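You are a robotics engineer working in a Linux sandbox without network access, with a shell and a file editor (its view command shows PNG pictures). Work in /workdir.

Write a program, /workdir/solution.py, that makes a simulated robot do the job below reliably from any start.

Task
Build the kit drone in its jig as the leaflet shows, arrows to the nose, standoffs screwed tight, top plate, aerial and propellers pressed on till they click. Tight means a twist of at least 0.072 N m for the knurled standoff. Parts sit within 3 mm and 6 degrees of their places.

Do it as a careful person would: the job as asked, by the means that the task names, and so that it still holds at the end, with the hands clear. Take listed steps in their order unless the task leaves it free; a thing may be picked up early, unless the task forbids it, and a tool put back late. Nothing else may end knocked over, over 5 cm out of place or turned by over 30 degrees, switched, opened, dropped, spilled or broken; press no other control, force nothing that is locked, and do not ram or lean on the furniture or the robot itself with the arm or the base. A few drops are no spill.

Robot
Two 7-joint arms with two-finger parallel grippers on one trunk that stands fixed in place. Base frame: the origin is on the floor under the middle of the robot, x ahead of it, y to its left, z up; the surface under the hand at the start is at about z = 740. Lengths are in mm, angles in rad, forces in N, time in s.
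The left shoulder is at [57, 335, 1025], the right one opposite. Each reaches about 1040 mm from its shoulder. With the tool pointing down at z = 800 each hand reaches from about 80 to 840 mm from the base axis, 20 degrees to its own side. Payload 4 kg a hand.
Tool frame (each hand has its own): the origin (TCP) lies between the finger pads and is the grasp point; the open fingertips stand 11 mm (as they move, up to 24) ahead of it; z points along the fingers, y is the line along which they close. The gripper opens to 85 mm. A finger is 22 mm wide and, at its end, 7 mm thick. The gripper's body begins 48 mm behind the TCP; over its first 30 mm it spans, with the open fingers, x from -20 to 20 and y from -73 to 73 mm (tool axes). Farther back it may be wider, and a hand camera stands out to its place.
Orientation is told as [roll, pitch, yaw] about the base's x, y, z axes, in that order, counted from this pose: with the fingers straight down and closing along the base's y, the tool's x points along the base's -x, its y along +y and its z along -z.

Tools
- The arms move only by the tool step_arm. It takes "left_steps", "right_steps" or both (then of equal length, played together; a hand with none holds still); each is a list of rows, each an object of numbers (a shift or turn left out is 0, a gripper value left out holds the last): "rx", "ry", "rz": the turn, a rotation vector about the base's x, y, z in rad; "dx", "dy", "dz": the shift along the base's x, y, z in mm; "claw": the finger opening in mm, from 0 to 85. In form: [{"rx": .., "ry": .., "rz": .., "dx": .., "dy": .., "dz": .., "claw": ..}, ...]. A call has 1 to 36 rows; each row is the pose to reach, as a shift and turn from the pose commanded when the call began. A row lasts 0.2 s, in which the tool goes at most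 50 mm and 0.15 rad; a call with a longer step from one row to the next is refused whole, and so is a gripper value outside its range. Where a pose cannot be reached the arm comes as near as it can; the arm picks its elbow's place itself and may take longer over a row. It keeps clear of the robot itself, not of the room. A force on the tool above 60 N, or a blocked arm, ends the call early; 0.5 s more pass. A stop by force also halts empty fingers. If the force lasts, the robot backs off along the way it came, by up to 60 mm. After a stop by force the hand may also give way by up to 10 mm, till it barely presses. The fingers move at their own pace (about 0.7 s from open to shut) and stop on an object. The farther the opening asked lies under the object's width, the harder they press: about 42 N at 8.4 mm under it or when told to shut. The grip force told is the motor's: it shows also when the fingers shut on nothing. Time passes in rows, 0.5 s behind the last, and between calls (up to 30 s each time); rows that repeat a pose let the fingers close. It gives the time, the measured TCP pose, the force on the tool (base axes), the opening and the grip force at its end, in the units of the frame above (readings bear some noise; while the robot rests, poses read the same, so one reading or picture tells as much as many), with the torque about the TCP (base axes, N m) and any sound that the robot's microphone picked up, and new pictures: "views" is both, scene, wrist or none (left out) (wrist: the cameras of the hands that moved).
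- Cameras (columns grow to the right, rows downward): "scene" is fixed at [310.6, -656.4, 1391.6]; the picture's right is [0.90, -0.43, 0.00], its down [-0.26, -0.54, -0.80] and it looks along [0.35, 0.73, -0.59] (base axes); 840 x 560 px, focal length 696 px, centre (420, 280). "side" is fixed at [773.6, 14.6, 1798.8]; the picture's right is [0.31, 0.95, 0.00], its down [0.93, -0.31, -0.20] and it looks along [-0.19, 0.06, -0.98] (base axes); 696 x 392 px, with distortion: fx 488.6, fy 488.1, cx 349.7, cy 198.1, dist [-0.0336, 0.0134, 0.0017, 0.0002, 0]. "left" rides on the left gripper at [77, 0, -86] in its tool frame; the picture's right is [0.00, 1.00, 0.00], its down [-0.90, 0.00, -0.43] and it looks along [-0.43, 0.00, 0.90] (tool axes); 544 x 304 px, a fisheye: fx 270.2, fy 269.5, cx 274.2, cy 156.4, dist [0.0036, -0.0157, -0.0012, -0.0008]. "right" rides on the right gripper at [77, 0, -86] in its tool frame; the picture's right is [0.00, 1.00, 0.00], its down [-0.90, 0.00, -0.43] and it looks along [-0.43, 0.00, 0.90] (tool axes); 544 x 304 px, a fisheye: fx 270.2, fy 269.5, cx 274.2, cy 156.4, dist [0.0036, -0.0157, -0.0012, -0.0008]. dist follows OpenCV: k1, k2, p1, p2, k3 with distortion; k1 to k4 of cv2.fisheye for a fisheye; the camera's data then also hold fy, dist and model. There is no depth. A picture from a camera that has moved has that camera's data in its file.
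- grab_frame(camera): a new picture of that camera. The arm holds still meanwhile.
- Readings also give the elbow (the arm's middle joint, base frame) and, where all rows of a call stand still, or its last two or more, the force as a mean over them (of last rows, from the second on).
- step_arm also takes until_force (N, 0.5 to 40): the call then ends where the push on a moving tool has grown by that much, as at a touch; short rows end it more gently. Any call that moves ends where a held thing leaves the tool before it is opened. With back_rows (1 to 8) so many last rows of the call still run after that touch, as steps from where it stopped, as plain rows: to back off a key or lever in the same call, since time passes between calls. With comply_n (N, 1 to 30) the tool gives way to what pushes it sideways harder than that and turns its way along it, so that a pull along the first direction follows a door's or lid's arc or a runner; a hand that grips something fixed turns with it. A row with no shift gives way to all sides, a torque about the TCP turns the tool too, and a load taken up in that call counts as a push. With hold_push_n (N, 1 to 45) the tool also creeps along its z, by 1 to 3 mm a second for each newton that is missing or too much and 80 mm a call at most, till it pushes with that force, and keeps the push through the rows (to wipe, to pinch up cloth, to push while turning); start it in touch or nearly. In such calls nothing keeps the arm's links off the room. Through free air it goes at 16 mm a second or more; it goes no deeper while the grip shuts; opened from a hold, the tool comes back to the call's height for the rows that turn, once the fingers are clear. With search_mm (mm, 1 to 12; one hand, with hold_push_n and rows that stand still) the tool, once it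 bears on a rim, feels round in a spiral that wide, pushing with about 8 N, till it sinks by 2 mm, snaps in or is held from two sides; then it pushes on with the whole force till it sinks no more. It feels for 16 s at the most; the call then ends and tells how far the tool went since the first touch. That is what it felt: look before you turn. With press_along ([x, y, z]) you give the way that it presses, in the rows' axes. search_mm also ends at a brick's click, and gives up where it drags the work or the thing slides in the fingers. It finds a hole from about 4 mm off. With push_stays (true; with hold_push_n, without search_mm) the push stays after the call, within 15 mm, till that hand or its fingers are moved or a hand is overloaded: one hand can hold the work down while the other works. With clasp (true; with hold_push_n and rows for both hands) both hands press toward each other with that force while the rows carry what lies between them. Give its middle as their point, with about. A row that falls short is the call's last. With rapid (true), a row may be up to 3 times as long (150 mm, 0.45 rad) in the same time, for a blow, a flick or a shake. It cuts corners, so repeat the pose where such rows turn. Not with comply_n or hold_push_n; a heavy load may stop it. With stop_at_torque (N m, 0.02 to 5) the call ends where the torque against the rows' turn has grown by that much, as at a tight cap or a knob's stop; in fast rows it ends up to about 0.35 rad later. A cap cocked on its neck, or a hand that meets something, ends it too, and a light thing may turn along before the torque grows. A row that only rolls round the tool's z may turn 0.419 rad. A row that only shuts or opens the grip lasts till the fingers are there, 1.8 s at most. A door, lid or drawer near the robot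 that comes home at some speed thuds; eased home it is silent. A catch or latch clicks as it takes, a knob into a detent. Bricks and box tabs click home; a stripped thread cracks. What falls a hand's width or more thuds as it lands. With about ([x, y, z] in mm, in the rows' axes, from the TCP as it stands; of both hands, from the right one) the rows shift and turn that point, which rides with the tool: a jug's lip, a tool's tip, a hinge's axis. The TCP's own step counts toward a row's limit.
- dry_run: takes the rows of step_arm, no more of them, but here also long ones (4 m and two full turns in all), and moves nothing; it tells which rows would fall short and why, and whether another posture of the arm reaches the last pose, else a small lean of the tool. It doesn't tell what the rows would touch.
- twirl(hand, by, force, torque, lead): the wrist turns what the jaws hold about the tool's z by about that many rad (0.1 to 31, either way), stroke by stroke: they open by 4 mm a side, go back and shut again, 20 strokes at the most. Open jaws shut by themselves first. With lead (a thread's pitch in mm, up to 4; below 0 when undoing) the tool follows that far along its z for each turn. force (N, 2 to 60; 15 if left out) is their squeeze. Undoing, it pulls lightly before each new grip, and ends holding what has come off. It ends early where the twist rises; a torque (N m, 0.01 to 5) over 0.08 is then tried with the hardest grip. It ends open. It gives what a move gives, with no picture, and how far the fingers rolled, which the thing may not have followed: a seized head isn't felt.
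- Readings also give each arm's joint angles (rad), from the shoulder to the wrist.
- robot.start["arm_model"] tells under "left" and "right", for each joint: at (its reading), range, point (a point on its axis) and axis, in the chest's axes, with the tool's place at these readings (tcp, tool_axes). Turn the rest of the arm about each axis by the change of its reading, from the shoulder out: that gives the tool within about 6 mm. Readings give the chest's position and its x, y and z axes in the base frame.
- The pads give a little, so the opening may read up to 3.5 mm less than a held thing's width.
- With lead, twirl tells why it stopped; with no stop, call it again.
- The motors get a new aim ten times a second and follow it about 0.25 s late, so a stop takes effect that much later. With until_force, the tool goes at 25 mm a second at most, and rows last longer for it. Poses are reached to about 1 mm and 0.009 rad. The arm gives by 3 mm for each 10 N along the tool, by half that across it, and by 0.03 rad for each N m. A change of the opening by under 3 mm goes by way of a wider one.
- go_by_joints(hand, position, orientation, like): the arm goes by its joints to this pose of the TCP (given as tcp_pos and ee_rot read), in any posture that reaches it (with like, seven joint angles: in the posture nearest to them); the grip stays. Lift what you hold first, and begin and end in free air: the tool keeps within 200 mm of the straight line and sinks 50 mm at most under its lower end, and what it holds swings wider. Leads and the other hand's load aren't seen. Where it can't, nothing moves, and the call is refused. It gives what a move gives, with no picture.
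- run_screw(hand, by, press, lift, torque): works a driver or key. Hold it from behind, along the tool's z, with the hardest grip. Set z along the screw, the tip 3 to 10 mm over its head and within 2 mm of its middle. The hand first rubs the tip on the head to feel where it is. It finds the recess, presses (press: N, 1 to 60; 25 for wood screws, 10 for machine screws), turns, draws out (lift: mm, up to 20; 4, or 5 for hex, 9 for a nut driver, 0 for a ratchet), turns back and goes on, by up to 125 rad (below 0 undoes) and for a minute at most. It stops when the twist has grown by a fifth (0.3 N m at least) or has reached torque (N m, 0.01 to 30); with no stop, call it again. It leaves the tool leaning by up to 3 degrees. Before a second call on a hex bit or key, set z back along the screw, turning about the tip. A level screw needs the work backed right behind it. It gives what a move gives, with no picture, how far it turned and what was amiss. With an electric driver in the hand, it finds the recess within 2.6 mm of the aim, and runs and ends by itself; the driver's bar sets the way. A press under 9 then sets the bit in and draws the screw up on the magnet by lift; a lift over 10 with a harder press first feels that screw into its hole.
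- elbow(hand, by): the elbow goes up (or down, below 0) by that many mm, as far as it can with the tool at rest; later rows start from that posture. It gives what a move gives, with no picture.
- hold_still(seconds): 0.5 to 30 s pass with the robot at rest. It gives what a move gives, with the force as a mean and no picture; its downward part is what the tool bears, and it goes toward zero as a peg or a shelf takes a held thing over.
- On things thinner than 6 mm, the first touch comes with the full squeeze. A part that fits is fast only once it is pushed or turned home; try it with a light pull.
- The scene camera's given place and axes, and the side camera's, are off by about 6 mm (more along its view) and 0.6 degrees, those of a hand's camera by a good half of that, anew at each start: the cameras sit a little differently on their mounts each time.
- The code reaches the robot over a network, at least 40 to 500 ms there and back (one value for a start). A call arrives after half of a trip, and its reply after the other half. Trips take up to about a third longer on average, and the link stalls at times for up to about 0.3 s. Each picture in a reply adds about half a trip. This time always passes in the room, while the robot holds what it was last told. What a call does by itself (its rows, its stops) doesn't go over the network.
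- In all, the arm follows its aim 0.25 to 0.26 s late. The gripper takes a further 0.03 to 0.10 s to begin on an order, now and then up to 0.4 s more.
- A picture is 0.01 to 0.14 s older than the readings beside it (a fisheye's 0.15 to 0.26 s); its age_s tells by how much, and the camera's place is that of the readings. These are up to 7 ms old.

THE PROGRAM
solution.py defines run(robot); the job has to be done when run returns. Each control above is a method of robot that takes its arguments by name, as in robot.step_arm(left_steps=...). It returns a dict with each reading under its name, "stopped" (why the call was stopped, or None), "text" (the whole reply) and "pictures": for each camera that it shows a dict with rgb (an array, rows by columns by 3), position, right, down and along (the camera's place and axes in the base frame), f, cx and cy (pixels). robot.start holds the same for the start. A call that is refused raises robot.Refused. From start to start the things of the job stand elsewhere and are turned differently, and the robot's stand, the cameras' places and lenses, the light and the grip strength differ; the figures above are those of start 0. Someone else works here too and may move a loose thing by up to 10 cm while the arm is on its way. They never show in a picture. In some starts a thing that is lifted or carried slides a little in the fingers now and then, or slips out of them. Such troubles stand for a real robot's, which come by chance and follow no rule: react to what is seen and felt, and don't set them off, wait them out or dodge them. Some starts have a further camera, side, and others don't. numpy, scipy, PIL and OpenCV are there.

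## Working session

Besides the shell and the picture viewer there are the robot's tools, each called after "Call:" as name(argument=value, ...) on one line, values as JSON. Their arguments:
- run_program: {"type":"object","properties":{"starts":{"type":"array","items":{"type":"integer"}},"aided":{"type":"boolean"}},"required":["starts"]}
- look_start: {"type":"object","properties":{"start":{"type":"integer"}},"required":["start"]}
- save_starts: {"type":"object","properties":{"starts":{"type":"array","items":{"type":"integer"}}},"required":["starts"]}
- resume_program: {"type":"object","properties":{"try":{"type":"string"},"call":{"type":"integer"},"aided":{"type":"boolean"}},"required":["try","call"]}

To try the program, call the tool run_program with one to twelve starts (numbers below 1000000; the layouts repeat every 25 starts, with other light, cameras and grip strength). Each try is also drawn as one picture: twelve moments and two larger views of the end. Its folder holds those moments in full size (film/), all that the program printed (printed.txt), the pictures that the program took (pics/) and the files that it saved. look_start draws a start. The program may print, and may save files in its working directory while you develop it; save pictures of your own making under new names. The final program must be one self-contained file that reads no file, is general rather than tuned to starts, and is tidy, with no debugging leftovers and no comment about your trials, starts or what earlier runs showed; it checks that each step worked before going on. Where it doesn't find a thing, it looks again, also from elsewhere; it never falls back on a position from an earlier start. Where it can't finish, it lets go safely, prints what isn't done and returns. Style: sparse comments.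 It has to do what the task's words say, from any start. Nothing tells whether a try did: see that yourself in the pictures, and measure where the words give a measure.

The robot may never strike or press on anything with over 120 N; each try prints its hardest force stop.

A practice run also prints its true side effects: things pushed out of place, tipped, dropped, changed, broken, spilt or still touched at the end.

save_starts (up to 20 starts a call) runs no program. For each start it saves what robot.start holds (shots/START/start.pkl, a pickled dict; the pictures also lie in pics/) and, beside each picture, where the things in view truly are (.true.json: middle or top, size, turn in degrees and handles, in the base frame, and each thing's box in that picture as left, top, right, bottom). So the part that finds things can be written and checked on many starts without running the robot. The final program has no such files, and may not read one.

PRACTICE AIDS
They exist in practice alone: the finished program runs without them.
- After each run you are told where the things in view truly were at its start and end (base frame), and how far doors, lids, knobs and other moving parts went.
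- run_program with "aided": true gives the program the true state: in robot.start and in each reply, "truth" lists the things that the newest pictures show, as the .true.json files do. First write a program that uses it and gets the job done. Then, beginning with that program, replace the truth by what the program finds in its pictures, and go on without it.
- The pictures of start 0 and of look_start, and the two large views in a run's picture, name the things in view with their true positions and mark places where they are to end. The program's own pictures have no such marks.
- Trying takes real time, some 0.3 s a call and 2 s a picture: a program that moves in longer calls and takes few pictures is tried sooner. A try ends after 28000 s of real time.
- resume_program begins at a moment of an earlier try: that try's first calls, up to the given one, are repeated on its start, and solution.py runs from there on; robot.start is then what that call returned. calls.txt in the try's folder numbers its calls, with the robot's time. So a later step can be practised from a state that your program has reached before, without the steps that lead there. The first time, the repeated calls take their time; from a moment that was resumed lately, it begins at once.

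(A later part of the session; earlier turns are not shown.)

```bash
cd /workdir && cat src/e_hand.py src/g_bench.py
```

```text
# ---------------------------------------------------------------- the arms

DOWN = np.diag([-1.0, 1, -1])
SHOULDER, UPPER_ARM, FOREARM, WRIST = 330, 420.8, 314.4, 309.5
PARK, PARK_JOINTS = (420, 560, 1000), [-0.57, 0.35, 0, 1.6, 0, 1.2, 0]
Posture = collections.namedtuple("Posture", "reach room stoop bend flex roll")


class Setback(Exception):
    """A step did not work out; the caller may try it again."""


def aim(at, yaw, lean=(0, 0, 0)):
    return pose(at, turn(lean) @ turn(Z * yaw) @ DOWN)


def lean_and_yaw(T):
    lean = unit(np.cross(-Z, T[:3, 2])) * np.arccos(np.clip(-T[2, 2], -1, 1))
    return lean, heading(turn(-lean) @ T[:3, :3] @ DOWN)


def nearest_turn(angle, to):
    return to + (angle - to + np.pi) % (2 * np.pi) - np.pi


class Link:
    """The robot with its newest readings and a count of the clicks heard."""

    def __init__(self, robot):
        self.robot, self.state, self.clicks = robot, dict(robot.start), 0

    def call(self, control, **arguments):
        try:
            reply = getattr(self.robot, control)(**arguments)
        except self.robot.Refused as refusal:
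            raise Setback(f"{control} was refused ({refusal})")
        self.state.update(reply)
        self.clicks += any(sound in str(reply.get("heard")) for sound in ("snap", "click"))
        trace(control, arguments, reply)  # DEV
        return reply


class Hand:
    def __init__(self, link, name):
        self.link, self.name = link, name
        self.side = 1 if name == "left" else -1
        self.shoulder = np.array(link.state["chest position"]) + (60, SHOULDER * self.side, 0)
        self.camera, self.biases = Camera(), []
        self.order, self.doubt, self.load = self.tool, 0.3, None
        self.park = self.rolled(aim(np.multiply(PARK, (1, self.side, 1)), 0), np.pi)

    def read(self, key):
        return np.array(self.link.state[f"{self.name}_{key}"], float)

    @property
    def opening(self):
        return float(np.clip(self.read("opening"), 0, 85))

    @property
    def force(self):
        return self.read("contact_force")

    @property
    def reading(self):
        return pose(self.read("tcp_pos"), Rotation.from_euler("xyz", self.read("ee_rot")).as_matrix() @ DOWN)

    @property
    def tool(self):
        return nudged(self.reading, np.mean(self.biases or [0], 0) + self.camera.bias)

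    @property
    def parked(self):
        return self.near(self.park, 30, np.inf)

    @property
    def roll(self):
        return nearest_turn(self.posture(self.order).roll, np.pi - self.side * self.read("joint angles")[6])

    @property
    def folded(self):
        joints = self.read("joint angles")
        return min(joints[[1, 5]]) < -0.15 or max(abs(joints[[2, 4]])) > 2.4

    def near(self, goal, shift, angle):
        miss = offset(self.tool, goal)
        return norm(miss[:3]) < shift and norm(miss[3:]) < angle

    def look(self):
        self.link.call("hold_still", seconds=0.5)
        picture = self.link.call("grab_frame", camera=self.name)["pictures"][self.name]
        view = View(picture, self.camera, self.opening)
        self.biases.append(offset(self.reading, view.reading))
        keep(view, picture, self)  # DEV
        return view

    def posture(self, T):
        """With the elbow up: the wrist's distance from its shoulder and from the rest of the body, the upper arm's
        angle from upright, the wrist's bend, the part of that in the arm's plane, and its roll from its stop."""
        span = T[:3, 3] - WRIST * T[:3, 2] - self.shoulder
        room = norm(span - Y * self.side * np.clip(span[1] * self.side, -2 * SHOULDER, -SHOULDER))
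        out, across = unit(span), unit(np.cross(Z, span))
        d = min(norm(span), UPPER_ARM + FOREARM)
        along = min((UPPER_ARM ** 2 - FOREARM ** 2 + d ** 2) / (2 * d), UPPER_ARM)
        elbow = out * along + np.cross(out, across) * np.sqrt(UPPER_ARM ** 2 - along ** 2)
        forearm = unit(span - elbow)
        hinge, straight = np.cross(forearm, T[:3, 2]), forearm @ T[:3, 2]
        return Posture(norm(span), room, np.arctan2(np.cross(Z, elbow) @ across, elbow[2]),
                       np.arctan2(norm(hinge), straight), np.arctan2(hinge @ across, straight),
                       np.arctan2(-hinge @ T[:3, 0], hinge @ T[:3, 1]) % (2 * np.pi))

    def strain(self, T):
        """How awkward a tool pose is: 0 for easy, infinite for out of reach."""
        arm = self.posture(T)
        if not (265 < arm.reach < 727 and arm.room > 170 and min(arm.stoop, arm.flex) > 0.05 and arm.bend < 1.97):
            return np.inf
        return float(ramp(arm.reach, 670, 727) ** 2 + ramp(arm.reach, 340, 265) + ramp(arm.bend, 1.8, 1.97)
                     + ramp(min(arm.stoop, arm.flex), 0.3, 0.05) + ramp(abs(arm.roll - np.pi), np.pi - 0.4, np.pi))

    def eased(self, T, about):
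        """The tool pose, leaned about a point toward the shoulder or away from it as far as the arm needs."""
        def excess(P):
            arm = self.posture(P)
            return max(0, (arm.reach - 705) / 300, 0.2 - arm.stoop, 0.3 - arm.flex)

        axis = unit(np.cross(Z, self.shoulder - about))
        return min((pose(about, turn(axis * 0.05 * k)) @ pose(-about) @ T for k in sorted(range(-18, 19), key=abs)),
                   key=excess)

    def rolled(self, T, roll):
        return T @ pose(rot=turn(Z * (self.posture(T).roll - roll)))

    def play(self, poses, claw=None, row=0, **options):
        """Runs through tool poses, one a row, with a new opening from one row on. Tells whether it got there."""
        start = self.order
        rows = [dict(zip(("dx", "dy", "dz", "rx", "ry", "rz"), offset(start, T).tolist())) for T in poses]
        if claw is not None:
            rows[row]["claw"] = float(np.clip(claw, 0, 85))
        stopped = self.link.call("step_arm", **{f"{self.name}_steps": rows}, **options)["stopped"]
        way = offset(start, poses[-1])
        arrived = not stopped and "out of reach" not in self.link.state["text"]
        if arrived:
            self.order = poses[-1]
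            if way.any() and norm(self.force) < 2.5:
                self.track(0.3 if norm(way[:3]) < 60 else 1.5)
        elif "row's line" in str(stopped) and norm(way[3:]) < 0.05 and norm(way[:3]) < 60:
            share = offset(start, self.tool)[:3] @ way[:3] / (way[:3] @ way[:3] + 1e-9)
            self.order = nudged(start, way * np.r_[[share] * 3, [np.clip(share, 0, 1)] * 3])
        else:
            self.rebase()
        return arrived

    def track(self, scatter):
        """Rows count from the commanded pose; the tool scatters round it, so it is followed with a filter."""
        miss = offset(self.order, self.tool)
        self.doubt += 0.01 + 10 * (norm(miss[:3]) > 5 * np.sqrt(scatter) or norm(miss[3:]) > 0.04)
        gain = self.doubt / (self.doubt + scatter)
        self.order, self.doubt = nudged(self.order, gain * miss), self.doubt * (1 - gain)

    def rebase(self):
        self.order, self.doubt = self.tool, 0.5

    def path(self, *goals, stride=40):
        """Tool poses on the way through some goals, turning the way that keeps the wrist off its stop."""
        start, roll, poses = self.order, self.roll, []
        for goal in goals:
            (lean0, yaw0), (lean1, yaw1) = lean_and_yaw(start), lean_and_yaw(goal)
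            shift, twist = goal[:3, 3] - start[:3, 3], nearest_turn(yaw1 - yaw0, 0)

            def between(count):
                return [aim(start[:3, 3] + shift * s, yaw0 + twist * s, lean0 + (lean1 - lean0) * s)
                        for s in np.arange(1, count + 1) / count]

            roll = np.unwrap([roll] + [self.posture(T).roll for T in between(8)])[-1]
            if abs(roll - np.pi) > np.pi and (abs(twist) > 0.2 or norm(shift[:2]) > 60):
                back = 2 * np.pi * np.sign(roll - np.pi)
                twist, roll = twist - back, roll - back
            poses += between(int(np.ceil(max(norm(shift) / stride, (norm(lean1 - lean0) + abs(twist)) / 0.14) - 1e-6)))
            start = goal
        return poses or [start]

    def move(self, *goals, claw=None, stride=40, **options):
        """Goes through some goals, narrowing the fingers at once or widening them at the end."""
        poses = self.path(*goals, stride=stride)
        when = len(poses) - 1 if claw and claw > self.opening else 0
        return all(self.play(poses[first:first + 36], claw if when // 36 == first // 36 else None, when % 36, **options)
                   for first in range(0, len(poses), 36))

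    def grip(self, opening):
        self.play([self.order] * 2, opening)

    def unfold(self):
        """Brings an arm whose shoulder or wrist has flipped over back into its usual posture, and parks it."""
        angles = Rotation.from_matrix(self.park[:3, :3] @ DOWN).as_euler("xyz").tolist()
        self.move(raised(self.order, max(0, 950 - self.order[2, 3])))
        for x, y in ((460, 330), (400, 470), (300, 470), (460, 400), (330, 520)):
            self.move(pose((x, y * self.side, 1040), self.order[:3, :3]))
            with contextlib.suppress(Setback):
                self.link.call("go_by_joints", hand=self.name, position=self.park[:3, 3].tolist(),
                               orientation=angles, like=PARK_JOINTS)
                self.rebase()
            if not self.folded:
                break


def hand_boxes(narrow, wide):
    """Boxes round the hand, as low and high corners, while its opening goes from wide to narrow."""
    tip, inner, outer = fingertip(narrow), narrow / 2, wide / 2
    boxes = [(-20, 20, -73, 73, -78, -45), (-38, 38, -42, 42, -140, -75), (40, 103, -16, 16, -135, -77),
             (-57, -38, -20, 20, -138, -92), (-48, 48, -48, 48, -330, -135), (40, 92, -47, 47, -180, -138)]
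    for s, (half, thick, back) in itertools.product((1, -1), ((11.2, 7.5, 0), (8, 10.5, 7), (8, 15, 17), (20, 33, 39))):
        boxes.append((-half, half, s * inner, s * (outer + thick), -48, tip - back))
    return np.sort(np.reshape(boxes, (-1, 3, 2)), 2).transpose(0, 2, 1)


def box_corners(boxes):
    return np.concatenate([boxes[:, pick, range(3)] for pick in itertools.product((0, 1), repeat=3)])


def gaps(boxes, T, points):
    """How far those points that are close are from boxes placed at T; below zero inside one."""
    local = apply(inverse(T), points)
    local = local[((local > boxes.min((0, 1)) - 20) & (local < boxes.max((0, 1)) + 20)).all(1)].T
    outside = [abs(local[k] - boxes[:, :, k].mean(1)[:, None]) - np.diff(boxes[:, :, k]) / 2 for k in range(3)]
    return np.max(outside, 0).min(0)


def gap(boxes, T, points):
    return gaps(boxes, T, points).min(initial=20)


def crowding(boxes, T, points, margin):
    """Zero while all the points keep the margin; it grows with the number that don't."""
    return np.sqrt((ramp(gaps(boxes, T, points), margin, -3) ** 2).sum())


# ---------------------------------------------------------------- the workbench as it is known

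SURVEY = ((360, 370), (560, 420), (760, 420), (770, 270), (760, 110), (560, 150), (360, 120))


class Part:
    def __init__(self, kind, T, fitted=False):
        self.kind, self.pose, self.fitted, self.tried, self.misses = kind, T, fitted, [], 0

    @property
    def middle(self):
        return apply(self.pose, self.kind.shape.middle)

    @property
    def upright(self):
        return self.pose[2, 2] > 0.995


class Bench:
    """Keeps track of where things are, and moves the hands among them."""

    def __init__(self, robot):
        self.link = Link(robot)
        self.hands = [Hand(self.link, name) for name in HANDS]
        self.boards, self.parts, self.rough = [], [], np.zeros((0, 3))
        self.floor, self.jig, self.table, self.stale, self.shaken = TABLE, None, None, False, False
        self.shifts = itertools.cycle((0, -30, 25, -15, 40))

    def things(self, but=None):
        held = [hand.load.part for hand in self.hands if hand.load]
        return self.boards + [(p.kind.shape, p.pose) for p in self.parts if p is not but and p not in held]

    def beside(self, part):
        return [(shape, T) for shape, T in self.things(part)
                if norm(apply(T, shape.cloud) - part.middle).min() < part.kind.shape.radius + 25]

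    def cloud(self, but=None):
        return np.concatenate([np.zeros((0, 3))] + [apply(T, shape.cloud) for shape, T in self.things(but)])

    def obstacles(self):
        points = np.r_[self.cloud(), self.rough]
        return points[points[:, 2] > self.floor + 25]

    def nearest_hand(self, point):
        return min(self.hands, key=lambda hand: norm(hand.shoulder - point) + 60 * hand.parked)

    def park(self, hand):
        if not hand.parked:
            self.travel(hand, hand.rolled(hand.park, np.clip(hand.roll, 0.7, 5.6)))

    def call_up(self, hand):
        self.park(self.hands[hand is self.hands[0]])

    def travel(self, hand, goal, claw=None):
        """Goes up, across and down, as low as is safe, drawing back first if something tall is in the way."""
        if hand.folded:
            hand.unfold()
        boxes, points, routes = hand_boxes(0, hand.opening), self.obstacles(), []
        if hand.load:
            corners = apply(hand.load.held, hand.load.part.kind.shape.corners)
            boxes = np.r_[boxes, [[corners.min(0), corners.max(0)]]]
        for height, back in itertools.product((50, 75, 100, 130, 170), (0, 120, 240)):
            ends = [raised(T, max(0, self.floor + height - apply(T, box_corners(boxes))[:, 2].min()))
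                    for T in (hand.order, goal)]
            line = max(T[0, 3] for T in ends) - back
            route = [ends[0], *(pose(X * min(0, max(line, 450) - T[0, 3])) @ T for T in ends), ends[1]]
            way = hand.path(*route, stride=25)[len(hand.path(ends[0], stride=25)) - 1:]
            crowd = max(crowding(boxes, T, points, 15) for T in way)
            stretch = max(0, max(hand.posture(T).reach for T in way) - 728)
            routes.append((2 * crowd + stretch + height / 50 + back / 100, crowd, route))
            if not crowd and not stretch:
                break
        _, crowd, route = min(routes, key=lambda entry: entry[0])
        guard = {"until_force": 5} if crowd > 1 else {}
        if not hand.move(*route, goal, claw=claw, stride=30 if hand.load else 45, **guard) or norm(hand.force) > 8:
            if not hand.near(goal, 10, 0.1) or norm(hand.force) > 8:
                raise Setback(f"the {hand.name} hand did not get through ({self.link.state['stopped']})")

    def look_at(self, hand, point, earlier=(), distance=80, roll=None):
        """A picture of a point, from another side than the earlier views."""
        self.call_up(hand)
        points, boxes, options = self.obstacles(), hand_boxes(hand.opening, 85), []
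        for farther, lean, turned in itertools.product((0, 50), (0, 0.3, 0.55), np.arange(0.5, 6, 0.4)):
            T = aim(point, 0, unit(np.cross(Z, hand.shoulder - point)) * lean) @ pose(Z * -(distance + farther))
            T = hand.rolled(hand.eased(T, point), turned)
            sight = unit(apply(T, MOUNT[:3, 3]) - point)
            fresh = min([norm(sight - unit(view.eye - point)) for view in earlier], default=1)
            cost = (min(hand.strain(T), 9) + lean + farther / 40 + 0.25 * abs(turned - (roll or hand.roll))
                    + 3 * ramp(fresh, 0.55, 0) + 2 * ramp(sight[2], 0.85, 0.5))
            options.append((cost, T))
        best = np.inf, None
        for cost, T in sorted(options, key=lambda option: option[0]):
            if cost < best[0]:
                best = min(best, (cost + 3 * crowding(boxes, T, points, 18), T), key=lambda option: option[0])
        self.travel(hand, best[1], 85)
        return hand.look()

    def look_twice(self, hand, point, distance=80, roll=None):
        first = self.look_at(hand, point, (), distance, roll and roll + np.copysign(1.3, hand.roll - roll))
        return [first, self.look_at(hand, point, [first], distance, roll)]

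    def overview(self):
        views, shift = [], next(self.shifts)
        for hand in self.hands:
            self.call_up(hand)
            for x, y in SURVEY:
                point = np.array([x, (y + shift) * hand.side, self.floor])
                self.travel(hand, hand.eased(aim(point + Z * 165, 0), point), 85)
                views.append(hand.look())
        return views

    def set_up(self):
        """Finds the jig, calibrates both cameras on it, and finds the parts."""
        views = self.overview()
        jig = find_board(views, JIG)
        if jig is None:
            raise Setback("the jig was not found")
        self.boards, middle = [(JIG, jig)], jig[:3, 3]
        for hand in self.hands[::-1]:
            self.call_up(hand)
            for k, distance in enumerate((150, 70, 100, 70, 150, 70, 150)):
                T = aim(middle, 0, unit(np.cross(Z, hand.shoulder - middle)) * 0.5 * (1 - k % 2))
                self.travel(hand, hand.eased(hand.rolled(T, 0.7 + 0.81 * k) @ pose((-25, 0, -distance)), middle))
                views.append(hand.look())
        jig, support = calibrate([hand.camera for hand in self.hands], views, JIG, jig)
        note("jig", show(jig), support)  # DEV
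        if support < 0.4:
            raise Setback("the cameras could not be calibrated on the jig")
        self.boards, self.floor = [(JIG, jig)], jig[2, 3] - JIG_HEIGHT
        for hand in self.hands:
            hand.rebase()
        tray = find_board(views, TRAY)
        if tray is not None:
            views += self.look_twice(self.nearest_hand(tray[:3, 3]), tray[:3, 3], 130)
            tray[2, 3] = self.floor - TRAY.corners[:, 2].min()
            self.boards.append((TRAY, fit(views[-2:], TRAY, tray)[0]))
        self.take_stock(views)
        self.jig = jig

    def look_round(self):
        views = self.overview()
        for _, T in self.boards:
            views += self.look_twice(self.nearest_hand(T[:3, 3]), T[:3, 3], 130)
        self.take_stock(views)

    def take_stock(self, views):
        """Maps the table anew and finds all the parts that are still loose."""
        self.table, self.stale = Table(views, self.floor, self.boards), False
        earlier, self.parts = self.parts, [part for part in self.parts if part.fitted]
        for kind, count in KIT.items():
            count -= sum(part.kind is kind for part in self.parts)
            for score, T in Search(kind, views, self.things(), self.table).run(count) if count else ():
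                note("stock", kind.name, f"{score:.2f}", show(T))  # DEV
                if score > LIKELY:
                    part = Part(kind, T)
                    for old in earlier:
                        if old.kind is kind and norm(old.middle - part.middle) < 15:
                            part.tried, part.misses = old.tried, old.misses
                    self.parts.append(part)
        for shape, T in self.things():
            self.table.forget(shape, T)
        self.rough = self.table.cloud()

    def rest(self, part, views):
        """Lets a measured part stand exactly on the surface that it is on."""
        shape, T = part.kind.shape, righted(views, part.pose) if part.kind is CAMERA else part.pose
        if not part.kind.spin and T[2, 2] < 0.995:
            T = T @ flat(0, 0, 0, np.arctan2(T[2, 1], T[2, 0]))
        if abs(T[2, 2]) > 0.995:
            T = nudged(T, np.r_[0, 0, 0, swing(T[:3, 2], Z * np.sign(T[2, 2]))])
            low, middle = apply(T, shape.corners)[:, 2].min(), apply(T, shape.middle)
            depth = cast_all(self.boards, middle + (3.5, 0, 60), -Z[None])[0][0]
            drop = max(self.floor, middle[2] + 60 - depth) - low
            spread = RESTING if abs(drop) < 1.8 else LEVEL
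            T = fit(views, shape, raised(T, drop * (spread is RESTING)), spread, self.beside(part), (3, 2))[0]
        part.pose = T

    def spot(self, part, views, near):
        search = Search(part.kind, views, self.things(part), self.table)
        finds = search.run(1, part.middle if near else None) + ([search.measure(part.pose, views)] if near else [])
        score, T = max(finds, key=lambda find: find[0], default=(0, part.pose))
        note("spot", part.kind.name, near, f"{score:.2f}", show(T), offset(part.pose, T)[:3])  # DEV
        if score > LIKELY:
            part.pose = T
        return score

    def locate(self, part, hand, roll=None):
        """Measures a part from close by; if it has gone, looks round for it."""
        views = self.look_twice(hand, part.middle, roll=roll)
        score = self.spot(part, views, True)
        if score < SURE:
            views.append(self.look_at(hand, part.middle, views))
            score = self.spot(part, views, True)
        if score < LIKELY:
            self.stale = self.spot(part, self.look_twice(hand, part.middle, 170), False) < LIKELY
            raise Setback(f"the {part.kind.name} was not where it had been")
        self.rest(part, views)
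        for view in views:
            self.table.carve(view)
        self.table.forget(part.kind.shape, part.pose)
        self.rough = self.table.cloud()

    def free_spots(self, part, count=3):
        """Places on the bare mat, near the part and in easy reach, that have room for it and the fingers."""
        taken = (self.table.level > 0) | self.table.boards
        taken[self.table.cells(self.cloud(part))] = True
        room = ndimage.distance_transform_edt(~taken) * CELL - part.kind.shape.radius
        far = np.max([norm(GRID[..., :2] - hand.shoulder[:2]) for hand in self.hands], 0)
        cost = (np.maximum(45 - room, 0) ** 2 / 100 + np.maximum(far - 690, 0) / 20
                + np.maximum(360 - GRID[..., 0], 0) / 50 + norm(GRID[..., :2] - part.middle[:2]) / 500)
        spots = []
        for _ in range(count):
            spots.append(GRID.reshape(-1, 3)[cost.argmin()] + Z * self.floor)
            cost[norm(GRID[..., :2] - spots[-1][:2]) < 80] = np.inf
        return spots
```

```bash
cd /workdir && cat src/d_view.py src/f_find.py; cat tmp/t2.py
```

```text
# ---------------------------------------------------------------- pictures

MOUNT = pose((76.85, 0, -86.05), turn((-0.3486, -0.3486, 1.5414)))
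MAT_COLOUR = np.array([0.93, 1.075, 1.0], np.float32)
HUES = {YELLOW: (51, 9, 0.46), BLUE: (220, 16, 0.31), ORANGE: (24, 12, 0.46), PURPLE: (273, 24, 0.24),
        RED: (359, 11, 0.36), GREEN: (136, 22, 0.22), GOLD: (42, 15, 0.3)}
SHADE = np.array([3, 1, 2, 1, 3.5, 6, 5, 5, 4, 5, 3, 4, 2.5, 3, 3, 0])


def likeness(rgb):
    """How well each pixel (colour-balanced, the mat being 1 bright) agrees with each paint, 0 to 1."""
    rgb = rgb + np.float32(0.02)
    hue, sat, value = np.moveaxis(cv2.cvtColor(rgb, cv2.COLOR_RGB2HSV), -1, 0)
    red, green, blue = np.moveaxis(rgb, -1, 0) / value

    def tint(middle, width):
        return ramp(abs((hue - middle + 180) % 360 - 180), 1.5 * width, 0.7 * width)

    like = np.full((HAND + 1,) + hue.shape, 0.5, np.float32)
    for paint, (middle, width, least) in HUES.items():
        least = least * (1 - 0.17 * ramp(value, 1, 1.5)) if paint == ORANGE else least
        like[paint] = tint(middle, width) * ramp(sat, 0.75 * least, 1.2 * least)
    like[MAT] = ramp(green - (red + blue) / 2, 0.04, 0.075) * ramp(green - red, 0.03, 0.08) * ramp(sat, 0.3, 0.22)
    like[WOOD] = tint(46, 17) * ramp(sat, 0.07, 0.15) * ramp(sat, 0.65, 0.52)
    like[STEEL] = plain = ramp(sat, 0.32, 0.2) * (1 - like[MAT]) * (1 - like[WOOD])
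    like[WHITE] = plain * ramp(value, 0.35, 0.8)
    like[BLACK] = like[HAND] = np.maximum(plain * ramp(value, 1.0, 0.6), ramp(value, 0.33, 0.22))
    like[CARBON] = np.maximum(plain * ramp(value, 1.8, 1.2), like[BLACK])
    return like


class Camera:
    """What is learnt of a hand camera: its seat on the tool, the bias of its readings and its colour cast."""

    def __init__(self):
        self.mount, self.bias, self.mat = MOUNT, np.zeros(6), []

    def balance(self, rgb):
        few = np.ascontiguousarray(rgb[::4, ::4])
        hue, sat, value = np.moveaxis(cv2.cvtColor(few, cv2.COLOR_RGB2HSV), -1, 0)
        mat = few[(hue > 45) & (hue < 102) & (sat > 15) & (sat < 110) & (value > 50) & (value < 250)]
        if len(mat) > 800:
            self.mat.append(np.median(mat, 0))
        self.gain = (MAT_COLOUR / np.median(self.mat or [135 * MAT_COLOUR], 0)).astype(np.float32)


class View:
    """One picture of a hand camera."""

    def __init__(self, picture, camera, opening):
        self.camera, self.opening = camera, opening
        axes = np.column_stack([picture[k] for k in ("right", "down", "along")])
        self.reading = pose(picture["position"], turn(rotvec(axes))) @ inverse(MOUNT)
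        self.focal = np.array([picture["f"], picture["fy"]])
        self.centre = np.array([picture["cx"], picture["cy"]])
        self.lens = np.r_[np.asarray(picture["dist"])[::-1], 1]
        self.rgb = np.ascontiguousarray(picture["rgb"])
        self.size = np.array(self.rgb.shape[1::-1])
        camera.balance(self.rgb)

    @property
    def tool(self):
        return nudged(self.reading, self.camera.bias)

    @property
    def pose(self):
        return self.tool @ self.camera.mount

    @property
    def eye(self):
        return self.pose[:3, 3]

    def project(self, points):
        q = apply(inverse(self.pose), points)
        r = norm(q[..., :2]) + 1e-9
        angle = np.minimum(np.arctan2(r, q[..., 2]), 1.4)
        return q[..., :2] * (angle * np.polyval(self.lens, angle ** 2) / r)[..., None] * self.focal + self.centre

    def rays(self, pixels):
        m = (pixels - self.centre) / self.focal
        angle = r = norm(m) + 1e-9
        for _ in range(5):
            angle = r / np.polyval(self.lens, np.minimum(angle, 1.4) ** 2)
        local = np.concatenate([m * (np.sin(angle) / r)[..., None], np.cos(angle)[..., None]], -1)
        return local @ self.pose[:3, :3].T

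    def shows(self, pixels, margin=2):
        inside = ((pixels > margin) & (pixels < self.size - 1 - margin)).all(-1)
        return inside & (norm(pixels - self.centre) < 272 - margin)

    def colours(self, pixels, how=cv2.INTER_LINEAR):
        rgb = cv2.remap(self.rgb, pixels.astype(np.float32), None, how, borderMode=cv2.BORDER_REPLICATE)
        return np.minimum(rgb * self.camera.gain, (np.float32(510) - rgb.min(-1, keepdims=True)) * self.camera.gain.min())

    def fingers(self):
        return finger_shape(round(self.opening)), self.tool

    def cover(self, things, paints, margin):
        """A mask of the pixels on the solids that bear one of the paints."""
        mask = np.zeros(self.rgb.shape[:2], np.uint8)
        for shape, T in things:
            for corners, paint in shape.solids:
                if paint in paints:
                    outline = cv2.convexHull(self.project(apply(T, corners)).round().astype(np.int32))
                    cv2.fillConvexPoly(mask, outline, 1)
        return cv2.dilate(mask, None, iterations=margin) > 0

    def clear(self):
        pixels = np.indices(self.size).T
        return self.shows(pixels, 1) & ~self.cover([self.fingers()], [HAND], 7)

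    def like(self):
        return (likeness(self.colours(np.indices(self.size).T)) * self.clear * 255).astype(np.uint8)

    def cells(self, points):
        """Row and column of the pixels that show the points."""
        pixels = self.project(points).round().astype(int).clip(0, self.size - 1)
        return pixels[..., 1], pixels[..., 0]


@functools.lru_cache(None)
def finger_shape(opening):
    return Shape(finger_solids(opening), 10)


# ---------------------------------------------------------------- fitting models to pictures

def visible_edges(view, shape, T, others=()):
    """Edge points of the shape that show in a view: place, pixel, normal, length and paint on both sides."""
    eye = view.eye
    facing = np.einsum("nkj,nj->nk", shape.edge_faces, apply(inverse(T), eye) - shape.edge_at) > 0
    index = np.flatnonzero((facing[:, 0] != facing[:, 1]) | (facing[:, 0] & shape.crease))
    at = apply(T, shape.edge_at[index])
    pixel = view.project(at)
    keep = view.shows(pixel, 3)
    index, at, pixel = index[keep], at[keep], pixel[keep]
    along = (view.project(at + shape.edge_span[index] @ T[:3, :3].T * 0.1) - pixel) * 10
    normal = unit(along) @ [[0, 1], [-1, 0]]
    things = [(shape, T), view.fingers(), *others]
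    keep = cast_all(things, eye, unit(at - eye))[0] > norm(at - eye) - 0.3
    index, at, pixel, along, normal = index[keep], at[keep], pixel[keep], along[keep], normal[keep]
    rays = view.rays(np.r_[pixel - 0.3 * normal, pixel + 0.3 * normal])
    depth, paint, face, _ = (v.reshape((2, len(at)) + v.shape[1:]) for v in cast_all(things, eye, rays))
    joined = (paint[0] == paint[1]) & (depth < norm(at - eye) + 3).all(0)
    keep = ~(joined & ((face[0] * face[1]).sum(1) > 0.75)) & (paint != ANY).any(0)
    weight = np.minimum(norm(along), 3) / 3 * np.where(paint[0] == paint[1], 0.4, 1)
    view.index = index[keep]  # DEV
    return at[keep], pixel[keep], normal[keep], weight[keep], paint[:, keep]


class Edges:
    """The picture's edges found across each visible model edge, up to reach pixels away."""

    def __init__(self, view, shape, T, others, reach):
        at, pixel, normal, self.weight, paint = visible_edges(view, shape, T, others)
        self.at = at
        self.pixel, self.normal, self.index = pixel, normal, view.index  # DEV
        self.slope = np.stack([((view.project(at + 0.05 * a) - pixel) * normal).sum(1) * 20 for a in (X, Y, Z)], 1)
        self.found, self.strength = np.zeros((2, len(at), 4))
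        if not len(at):
            return
        steps = np.arange(-reach - 2, reach + 2.1, 0.5)
        line = pixel[:, None] + normal[:, None] * steps[:, None]
        along = (normal @ [[0, 1], [-1, 0]])[:, None]
        colour = sum(view.colours(line + k * along, cv2.INTER_CUBIC) for k in (-1, 0, 1)) / 3
        linear = colour.clip(0) ** 1.5
        change = norm(linear[:, 4:-2] - linear[:, 2:-4])
        before, after = colour[:, 1:-7], colour[:, 7:-1]
        a, b, c = change[:, :-2], change[:, 1:-1], change[:, 2:]
        place = steps[4:-4] + 0.25 * (c - a) / np.maximum(2 * b - a - c, 1e-6)
        contrast = norm(colour[:, 5:-3] - colour[:, 3:-5]) / (norm(colour[:, 4:-4]) + 0.3)
        like, rows = likeness(colour), np.arange(len(at))
        one, two = like[paint[0], rows], like[paint[1], rows]
        fits = one[:, 1:-7] - one[:, 7:-1] + two[:, 7:-1] - two[:, 1:-7]
        vivid = (paint >= YELLOW) & (paint < HAND)
        fits += vivid[0, :, None] * (one[:, 1:-7] - 0.5) + vivid[1, :, None] * (two[:, 7:-1] - 0.5)
        lighter = np.clip((SHADE[paint[1]] - SHADE[paint[0]]) / 4, -0.5, 0.5)
        fits += lighter[:, None] * np.sign((after - before).sum(-1))
        strength = ((b > a) & (b >= c)) * ramp(contrast, 0.015, 0.11) * (0.1 + 0.9 * ramp(fits, -0.8, 0.5))
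        best = np.argsort(-strength * (1 + 0.2 * contrast), 1)[:, :4]
        self.strength = np.take_along_axis(strength, best, 1)
        self.found = np.where(self.strength > 0, np.take_along_axis(place, best, 1), 0)

    def jacobian(self, about):
        return np.c_[self.slope, np.cross(self.at - about, self.slope)]


def settle(edges, J, prior, pull, widths):
    """The step that lays model edges on picture edges, by soft assignment in narrowing windows."""
    found, strength, weight = (np.concatenate([getattr(e, k) for e in edges]) for k in ("found", "strength", "weight"))
    step = np.zeros(J.shape[1])
    for width in widths:
        for _ in range(3):
            vote = strength * np.exp(-0.5 * ((found - (J @ step)[:, None]) / width) ** 2)
            total = vote.sum(1)
            aim = (vote * found).sum(1) / (total + 1e-9)
            w = weight * total / (total + 0.25) / width ** 2
            H = J.T @ (J * w[:, None]) + prior
            step = np.linalg.solve(H, J.T @ (w * aim) + prior @ pull)
    vote = strength * np.exp(-0.5 * ((found - (J @ step)[:, None]) / 0.7) ** 2)
    return step, (weight * vote.max(1)).sum() / (weight.sum() + 3)


RESTING = (20, 20, 0.05, 1e-3, 1e-3, 0.5)
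LEVEL = (5, 5, 3, 1e-3, 1e-3, 0.2)
SEATED = (2, 2, 0.05, 1e-3, 1e-3, 0.03)
LOOSE = (5, 5, 5, 0.2, 0.2, 0.2)


def fit(views, shape, T, spread=RESTING, others=(), reaches=(6, 3, 2), axes=np.eye(3)):
    """Refines a pose; spread is how far it may be off along and about the axes. Gives pose and support."""
    frame = np.kron(np.eye(2), axes)
    prior, guess, support = frame @ np.diag(np.array(spread, float) ** -2) @ frame.T, T, 0.0
    for reach in reaches:
        edges = [Edges(view, shape, T, others, reach) for view in views]
        J = np.concatenate([e.jacobian(T[:3, 3]) for e in edges])
        step, support = settle(edges, J, prior, offset(T, guess), (reach / 2, reach / 3, reach / 4))
        T = nudged(T, step)
    return T, support


def calibrate(cameras, views, shape, T):
    """Fits a fixed thing's pose and the cameras' mounts and biases together. Gives pose and support."""
    each = np.repeat([4, 0.008, 0.5, 0.001], 3).tolist()
    prior, guess = np.diag(np.r_[20, 20, 2, 1e-4, 1e-4, 0.2, each * len(cameras)] ** -2.0), T
    for reach in (22, 14, 8, 4, 2, 2):
        edges, rows = [Edges(view, shape, T, (), reach) for view in views], []
        for e, view in zip(edges, views):
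            own = np.c_[e.jacobian(view.eye) @ np.kron(np.eye(2), view.tool[:3, :3]), e.jacobian(view.tool[:3, 3])]
            rows.append(np.c_[e.jacobian(T[:3, 3]), np.kron([view.camera is c for c in cameras], -own)])
        pull = np.concatenate([offset(T, guess)] + [np.r_[offset(c.mount, MOUNT), -c.bias] for c in cameras])
        step, support = settle(edges, np.concatenate(rows), 8 * prior, pull, (reach / 2, reach / 3, reach / 4))
        T = nudged(T, step[:6])
        for camera, change in zip(cameras, step[6:].reshape(-1, 12)):
            camera.mount, camera.bias = nudged(camera.mount, change[:6]), camera.bias + change[6:]
    return T, support


def grain(view):
    """The direction of the edge at each pixel, as a complex number that hardly changes with the light."""
    image = cv2.GaussianBlur(np.log(view.rgb + np.float32(25)), (0, 0), 0.8)
    edge = ((cv2.Sobel(image, -1, 1, 0) + 1j * cv2.Sobel(image, -1, 0, 1)) ** 2).sum(-1)
    return edge / (cv2.GaussianBlur(abs(edge), (0, 0), 2) + 0.03)


def slide(before, after, shape, held):
    """How a held part has sunk and swung between two views, in the tool frame, and how alike they are then."""
    old, new, things = grain(before), grain(after), [(shape, before.tool @ held), before.fingers()]
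    pixels = np.argwhere(abs(old) > 0.8)[:, ::-1]
    rays = before.rays(pixels)
    depth, _, _, which = cast_all(things, before.eye, rays)
    own = (which == 0) & np.isfinite(depth) & before.shows(pixels, 4)
    points = apply(inverse(before.tool), before.eye + rays[own] * depth[own, None])
    marks = np.exp(-1j * np.angle(old[pixels[own, 1], pixels[own, 0]])) / max(own.sum(), 1)

    def alike(M):
        pixels = after.project(apply(after.tool @ M, points))
        return (ndimage.map_coordinates(new, pixels.T[::-1], order=1) @ marks).real

    pivot, down = Z * (fingertip(before.opening) - 3), unit(-after.tool[2, :3] * (1, 0, 1))
    best = max((pose(pivot + down * sunk, turn(Y * swung)) @ pose(-pivot)
                for sunk in np.arange(-2, 9, 0.5) for swung in np.arange(-20, 21) * 0.012), key=alike)
    return (best, alike(best)) if alike(best) > alike(pose()) + 0.12 else (None, alike(pose()))


# ---------------------------------------------------------------- finding things

TABLE, CELL = 740, 5
LIKELY, SURE = 0.45, 0.62
GRID = np.moveaxis(np.mgrid[220:980:CELL, -640:640:CELL, 0:1][..., 0], 0, -1).astype(float)
LEVELS = np.r_[0, 7, 14, 22, 30, 40, 55, 70:291:20]
LEAFLET_SLOPE = 1.9
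SHUFFLES = [(*spread, 0) for spread in ((2.5, 0, 0), (1, 0, 0), (0.4, 0.3, 0), (1.5, 0.1, 0), (0, 0, 14),
                                        (1.5, 0, 4), (0.4, 0.25, 1), (0.7, 0, 2), (0.4, 0, 1))]
TUMBLES = [(0, 0, 25, 0)] + [np.multiply(spread, 0.85 ** k) for k in range(10)
                             for spread in ((0.7, 0, 2, 0.4), (2.5, 0.05, 5, 0.05))]


def best_first(entries):
    return sorted(entries, key=lambda entry: -entry[0])


def disc(radius):
    return cv2.getStructuringElement(cv2.MORPH_ELLIPSE, (int(radius / CELL) * 2 + 1,) * 2)


def share_seen(views, paint, height):
    """For each cell of the table, how much it looks like the paint, trusting steep views most."""
    total, weights = 0, 1e-3
    for view in views:
        cells = view.cells(GRID + Z * height)
        weight = view.clear[cells] * unit(GRID + Z * height - view.eye)[..., 2] ** 8
        total, weights = total + weight * view.like[paint][cells] / 255, weights + weight
    return total / weights


def find_board(views, shape):
    """The pose of a wooden board on the mat, or None."""
    low, high = shape.corners.min(0), shape.corners.max(0)
    bare = (1 - share_seen(views, MAT, TABLE - low[2])).astype(np.float32)
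    around_it, guesses = np.moveaxis(np.mgrid[-34:35, -34:35], 0, -1) * CELL, []
    for yaw in np.arange(36) * np.pi / 36:
        outside = (abs(around_it @ turn(Z * yaw)[:2, :2]) - high[:2]).max(-1)
        inner, rim = outside < 0, (outside > 0) & (outside < 18)
        edge = inner & (outside > -18)
        score = cv2.filter2D(bare, -1, (inner / inner.sum() + edge / edge.sum()) / 2 - rim / rim.sum())
        guesses.append((score.max(), GRID.reshape(-1, 3)[score.argmax()], yaw))
    score, at, yaw = max(guesses, key=lambda guess: guess[0])
    if score < 0.6:
        return None
    views, ways = sorted(views, key=lambda view: norm(view.project(at + Z * TABLE) - view.centre))[:3], []
    for T in (flat(*at[:2], TABLE - low[2], yaw + a) for a in (0, np.pi)):
        fits = [fit([view], shape, T, (9, 9, 9, 1e-3, 1e-3, 0.1), reaches=(14, 8, 4, 2)) for view in views]
        marks = [view.like[RED][view.cells(apply(F, corners.mean(0)))] / 255
                 for corners, paint in shape.solids if paint == RED for view, (F, _) in zip(views, fits)]
        middle = nudged(T, np.median([offset(T, F) for F, _ in fits], 0) * [1, 1, 1, 0, 0, 1])
        ways.append((sum(support for _, support in fits) + sum(marks), middle))
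    return max(ways, key=lambda way: way[0])[1]


def righted(views, T):
    """The camera's true pose. It looks the same from four sides, but that its lens sits nearer the top."""
    cube = fit(views, CUBE, T, LEVEL, [(LENS, T)], (2, 2))[0]
    centred = cube @ pose(Z * (CUBE.middle - LENS.middle))
    lens = fit(views, LENS, centred, (2, 2, 2, 1e-3, 1e-3, 1e-3), [(CUBE, cube)], (4, 3, 2, 2))[0]
    ways = [T @ pose(CUBE.middle, turn(X * k * np.pi / 2)) @ pose(-CUBE.middle) for k in range(4)]
    return max(ways, key=lambda way: way[:3, 2] @ offset(centred, lens)[:3])


class Table:
    """What stands on the mat: each cell's greatest possible height, given where the mat was seen."""

    def __init__(self, views, height, boards):
        self.height, self.level = height, np.full(GRID.shape[:2], len(LEVELS) - 1)
        for shape, T in boards:
            self.forget(shape, T)
        self.boards = self.level == 0
        for view in views:
            self.carve(view)
        large = cv2.morphologyEx((self.level > 0).astype(np.uint8), cv2.MORPH_OPEN, disc(38))
        self.clutter = (cv2.dilate(large, disc(15)) > 0) & (self.level > 0)
        # Large things lie flat or, like the leaflet, lean back from their near edge.
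        most = np.searchsorted(LEVELS, np.cumsum(self.clutter, 0) * CELL * LEAFLET_SLOPE)
        self.level = np.where(self.clutter, np.minimum(self.level, most), self.level)

    def cells(self, points):
        index = ((points - GRID[0, 0])[..., :2] / CELL).round().astype(int).clip(0, np.array(self.level.shape) - 1)
        return index[..., 0], index[..., 1]

    def cluttered(self, point):
        return self.clutter[self.cells(point)]

    def carve(self, view):
        mat = cv2.erode(cv2.blur(view.like[MAT], (3, 3)), None) > 170
        for k, z in enumerate(LEVELS):
            standing = np.nonzero(self.level > k)
            points = GRID[standing] + Z * (self.height + z)
            free = mat[view.cells(points)] & (unit(view.eye - points)[:, 2] > 0.5)
            self.level[standing[0][free], standing[1][free]] = k

    def forget(self, shape, T):
        """Takes a thing whose shape is known out of the map."""
        mask = np.zeros(self.level.shape, np.uint8)
        mask[self.cells(apply(T, shape.cloud))] = 1
        self.level[cv2.dilate(mask, disc(10)) > 0] = 0

    def cloud(self):
        solid = np.arange(1, len(LEVELS)) <= ndimage.grey_opening(self.level, (2, 2))[..., None]
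        i, j, k = np.nonzero(solid & ~ndimage.binary_erosion(solid, border_value=1))
        return GRID[i, j] + np.outer(self.height + LEVELS[k + 1], Z)


class Search:
    """Looks for one kind of part in some views, passing over the things that are known already."""

    def __init__(self, kind, views, known, table):
        self.kind, self.views, self.known, self.table = kind, views, known, table
        paints = (CARBON, STEEL, WHITE) if kind.key == WHITE else (kind.key,)
        self.key = {view: view.like[kind.key] * ~view.cover(known, paints, 3) for view in views}

    def agreement(self, views, poses):
        """For poses that are turned much alike: how well the views' colours agree with the part's."""
        total, seen, shape = 0, 0.1, self.kind.shape
        for view in views:
            toward = unit(apply(inverse(poses[0]), view.eye) - shape.middle)
            points, paints, weights = shape.portrait(*np.round(toward * 5).astype(int))
            cells = view.cells(points @ poses[:, :3, :3].transpose(0, 2, 1) + poses[:, None, :3, 3])
            like = np.where(paints == self.kind.key, self.key[view][cells], view.like[(paints, *cells)])
            total, seen = total + like @ weights / 255, seen + view.clear[cells] @ weights.clip(0)
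        return total / np.maximum(seen, 0.9)

    def seeds(self):
        """Patches of the telltale paint, the best seen first: view and ray."""
        seeds = []
        for view in self.views:
            count, labels, stats, middles = cv2.connectedComponentsWithStats(
                cv2.morphologyEx((self.key[view] > 130).astype(np.uint8), cv2.MORPH_OPEN, np.ones((2, 2))))
            rays = view.rays(middles)
            for k in np.flatnonzero((stats[:, 4] > 14) & (rays[:, 2] < -0.6) & (np.arange(count) > 0)):
                distance = (self.table.height + 10 - view.eye[2]) / rays[k, 2]
                area = stats[k, 4] * (distance / view.focal[0]) ** 2
                if 25 < area < 2500:
                    merit = np.sqrt(min(area, 600)) * self.key[view][labels == k].mean() ** 2 / distance
                    seeds.append((merit / (1 + 99 * self.table.cluttered(view.eye + rays[k] * distance)), view, rays[k]))
        return [seed[1:] for seed in best_first(seeds)]

    def guesses(self, view, ray):
        """The best ways to lay the part under a seed, from that one view."""
        kind, found = self.kind, []
        for rest in kind.rests:
            span = kind.spin if abs(rest[2, 2]) > 0.99 else 2 * np.pi
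            floor, ring = self.table.height + 8 - (kind.shape.corners @ rest[2]).min(), []
            for yaw in np.arange(0, span + 1e-3, np.pi / (24 if kind.shape.radius > 30 else 8)):
                R = turn(Z * yaw) @ rest
                points, paints, weights = kind.shape.portrait(*np.round(-ray @ R * 5).astype(int))
                marks = points[(paints == kind.key) & (weights > 0)]
                if len(marks):
                    marks = np.r_[[marks.mean(0)], marks[:30]] @ R.T
                    poses = np.tile(pose(rot=R), (len(marks), 1, 1))
                    poses[:, :3, 3] = view.eye + np.outer((floor + marks[:, 2] - view.eye[2]) / ray[2], ray) - marks
                    scores = self.agreement([view], poses)
                    ring.append((scores.max(), yaw, poses[scores.argmax()]))
            kept = []
            for score, yaw, T in best_first(ring):
                if len(kept) < 4 and all(0.9 < abs(yaw - other) < span - 0.9 for other in kept):
                    kept.append(yaw)
                    found.append((score + 0.05 * (rest is kind.rests[0]), T))
        return [T for _, T in best_first(found)[:10]]

    def polish(self, T, views, ray, rounds):
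        """Improves a guess by rounds of random changes: across, lengthwise, along the ray, and in tilt."""
        rng, shape = np.random.default_rng(0), self.kind.shape
        turning = 2 / shape.radius if self.kind.spin or T[2, 2] < 0.9 else 0
        for across, along, deep, tilt in rounds:
            dice = (rng.normal(size=(7, 70)) * (np.arange(70) > 0)).T
            poses = np.tile(T, (70, 1, 1))
            turns = dice[:, 4:] @ [Z * across * turning, T[:3, 0] * tilt, T[:3, 1] * tilt * min(1, 25 / shape.radius)]
            poses[:, :3, :3] = Rotation.from_rotvec(turns).as_matrix() @ T[:3, :3]
            poses[:, :3, 3] = (apply(T, shape.middle) - poses[:, :3, :3] @ shape.middle
                               + dice[:, :4] @ [X * across, Y * across, T[:3, 0] * along * shape.radius, ray * deep])
            sunk = poses[:, 2, 3] + (poses[:, 2, :3] @ shape.corners.T).min(1) < self.table.height - 3
            scores = self.agreement(views if deep else views[:1], poses) - sunk
            T = poses[scores.argmax()]
        return scores.max() + self.favour(T), T

    def showing(self, point):
        views = [view for view in self.views if view.clear[view.cells(point)]]
        return sorted(views, key=lambda view: norm(view.eye - point))

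    def measure(self, T, views):
        """Fits the part's edges, lying as it is guessed to or, if that is clearly better, tilted."""
        others = [(shape, P) for shape, P in self.known
                  if norm(apply(P, shape.cloud) - T[:3, 3]).min() < self.kind.shape.radius + 25]
        T, support = fit(views, self.kind.shape, T, LEVEL, others, (5, 3, 2))
        tilted, better = fit(views, self.kind.shape, T, LOOSE, others, (4, 2))
        if better > support + 0.07 or T[2, 2] < 0.9:
            T, support = tilted, better - 0.02
        return (self.agreement(views, T[None])[0] + support) / 2 + self.favour(T), T

    def favour(self, T):
        return 0.05 * (T[2, 2] > 0.9 and self.kind.spin != np.pi) - 0.17 * self.table.cluttered(T[:3, 3])

    def explain(self, views, ray):
        """The best pose for a seed: lying on one of its sides or, if that is much better, propped on something."""
        lying = best_first(self.polish(T, views, ray, SHUFFLES) for T in self.guesses(views[0], ray))
        finds = best_first(self.measure(T, views) for score, T in lying[:6] if score > max(lying[0][0] - 0.15, 0.3))
        if not finds or finds[0][0] < SURE:
            propped = best_first(self.polish(T, views, ray, TUMBLES) for _, T in lying[:6])
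            propped = [self.measure(T, views) for score, T in propped[:3] if score > 0.4]
            finds = best_first([find for find in propped if not finds or find[0] > finds[0][0] + 0.07] + finds)
        return finds[:1]

    def run(self, count, near=None):
        """The best few finds as (score, pose); given a place, only those about there."""
        finds, tried, shape = [], [], self.kind.shape
        for view, ray in self.seeds():
            point = view.eye + ray * (self.table.height + 10 - view.eye[2]) / ray[2]
            if (near is not None and norm(np.cross(near - view.eye, ray)) > shape.radius + 10
                    or sum(norm(point - other) < 15 for other in tried) > 1
                    or any(norm(np.cross(apply(T, shape.cloud) - view.eye, ray)).min() < 6
                           for score, T in finds if score > SURE)):
                continue
            tried.append(point)
            finds += self.explain([view] + [other for other in self.showing(point) if other is not view][:2], ray)
            if sum(score > SURE for score, _ in finds) >= count or len(tried) > 30:
                break
        distinct = []
        for score, T in best_first(finds):
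            if all(norm(apply(T, shape.middle) - apply(P, shape.middle)) > 0.25 * shape.radius + 5 for _, P in distinct):
                distinct.append((score, T))
        return distinct[:count]
exec(open('dev/an.py').read())
b=bench(27,423,16);part=[p for p in b.parts if not p.fitted and not p.upright][0]
class Stop(Exception): pass
def pick(hand,grip): print(hand.name,grip.width,grip.take[:3,3],apply(grip.take,Z*fingertip(grip.width)),show(laid(grip,part.misses%3==0)));part.tried.append(grip.held);raise Stop
b.pick=pick
for part.misses in range(6):
    try: b.fetch(part)
    except Stop: pass
```

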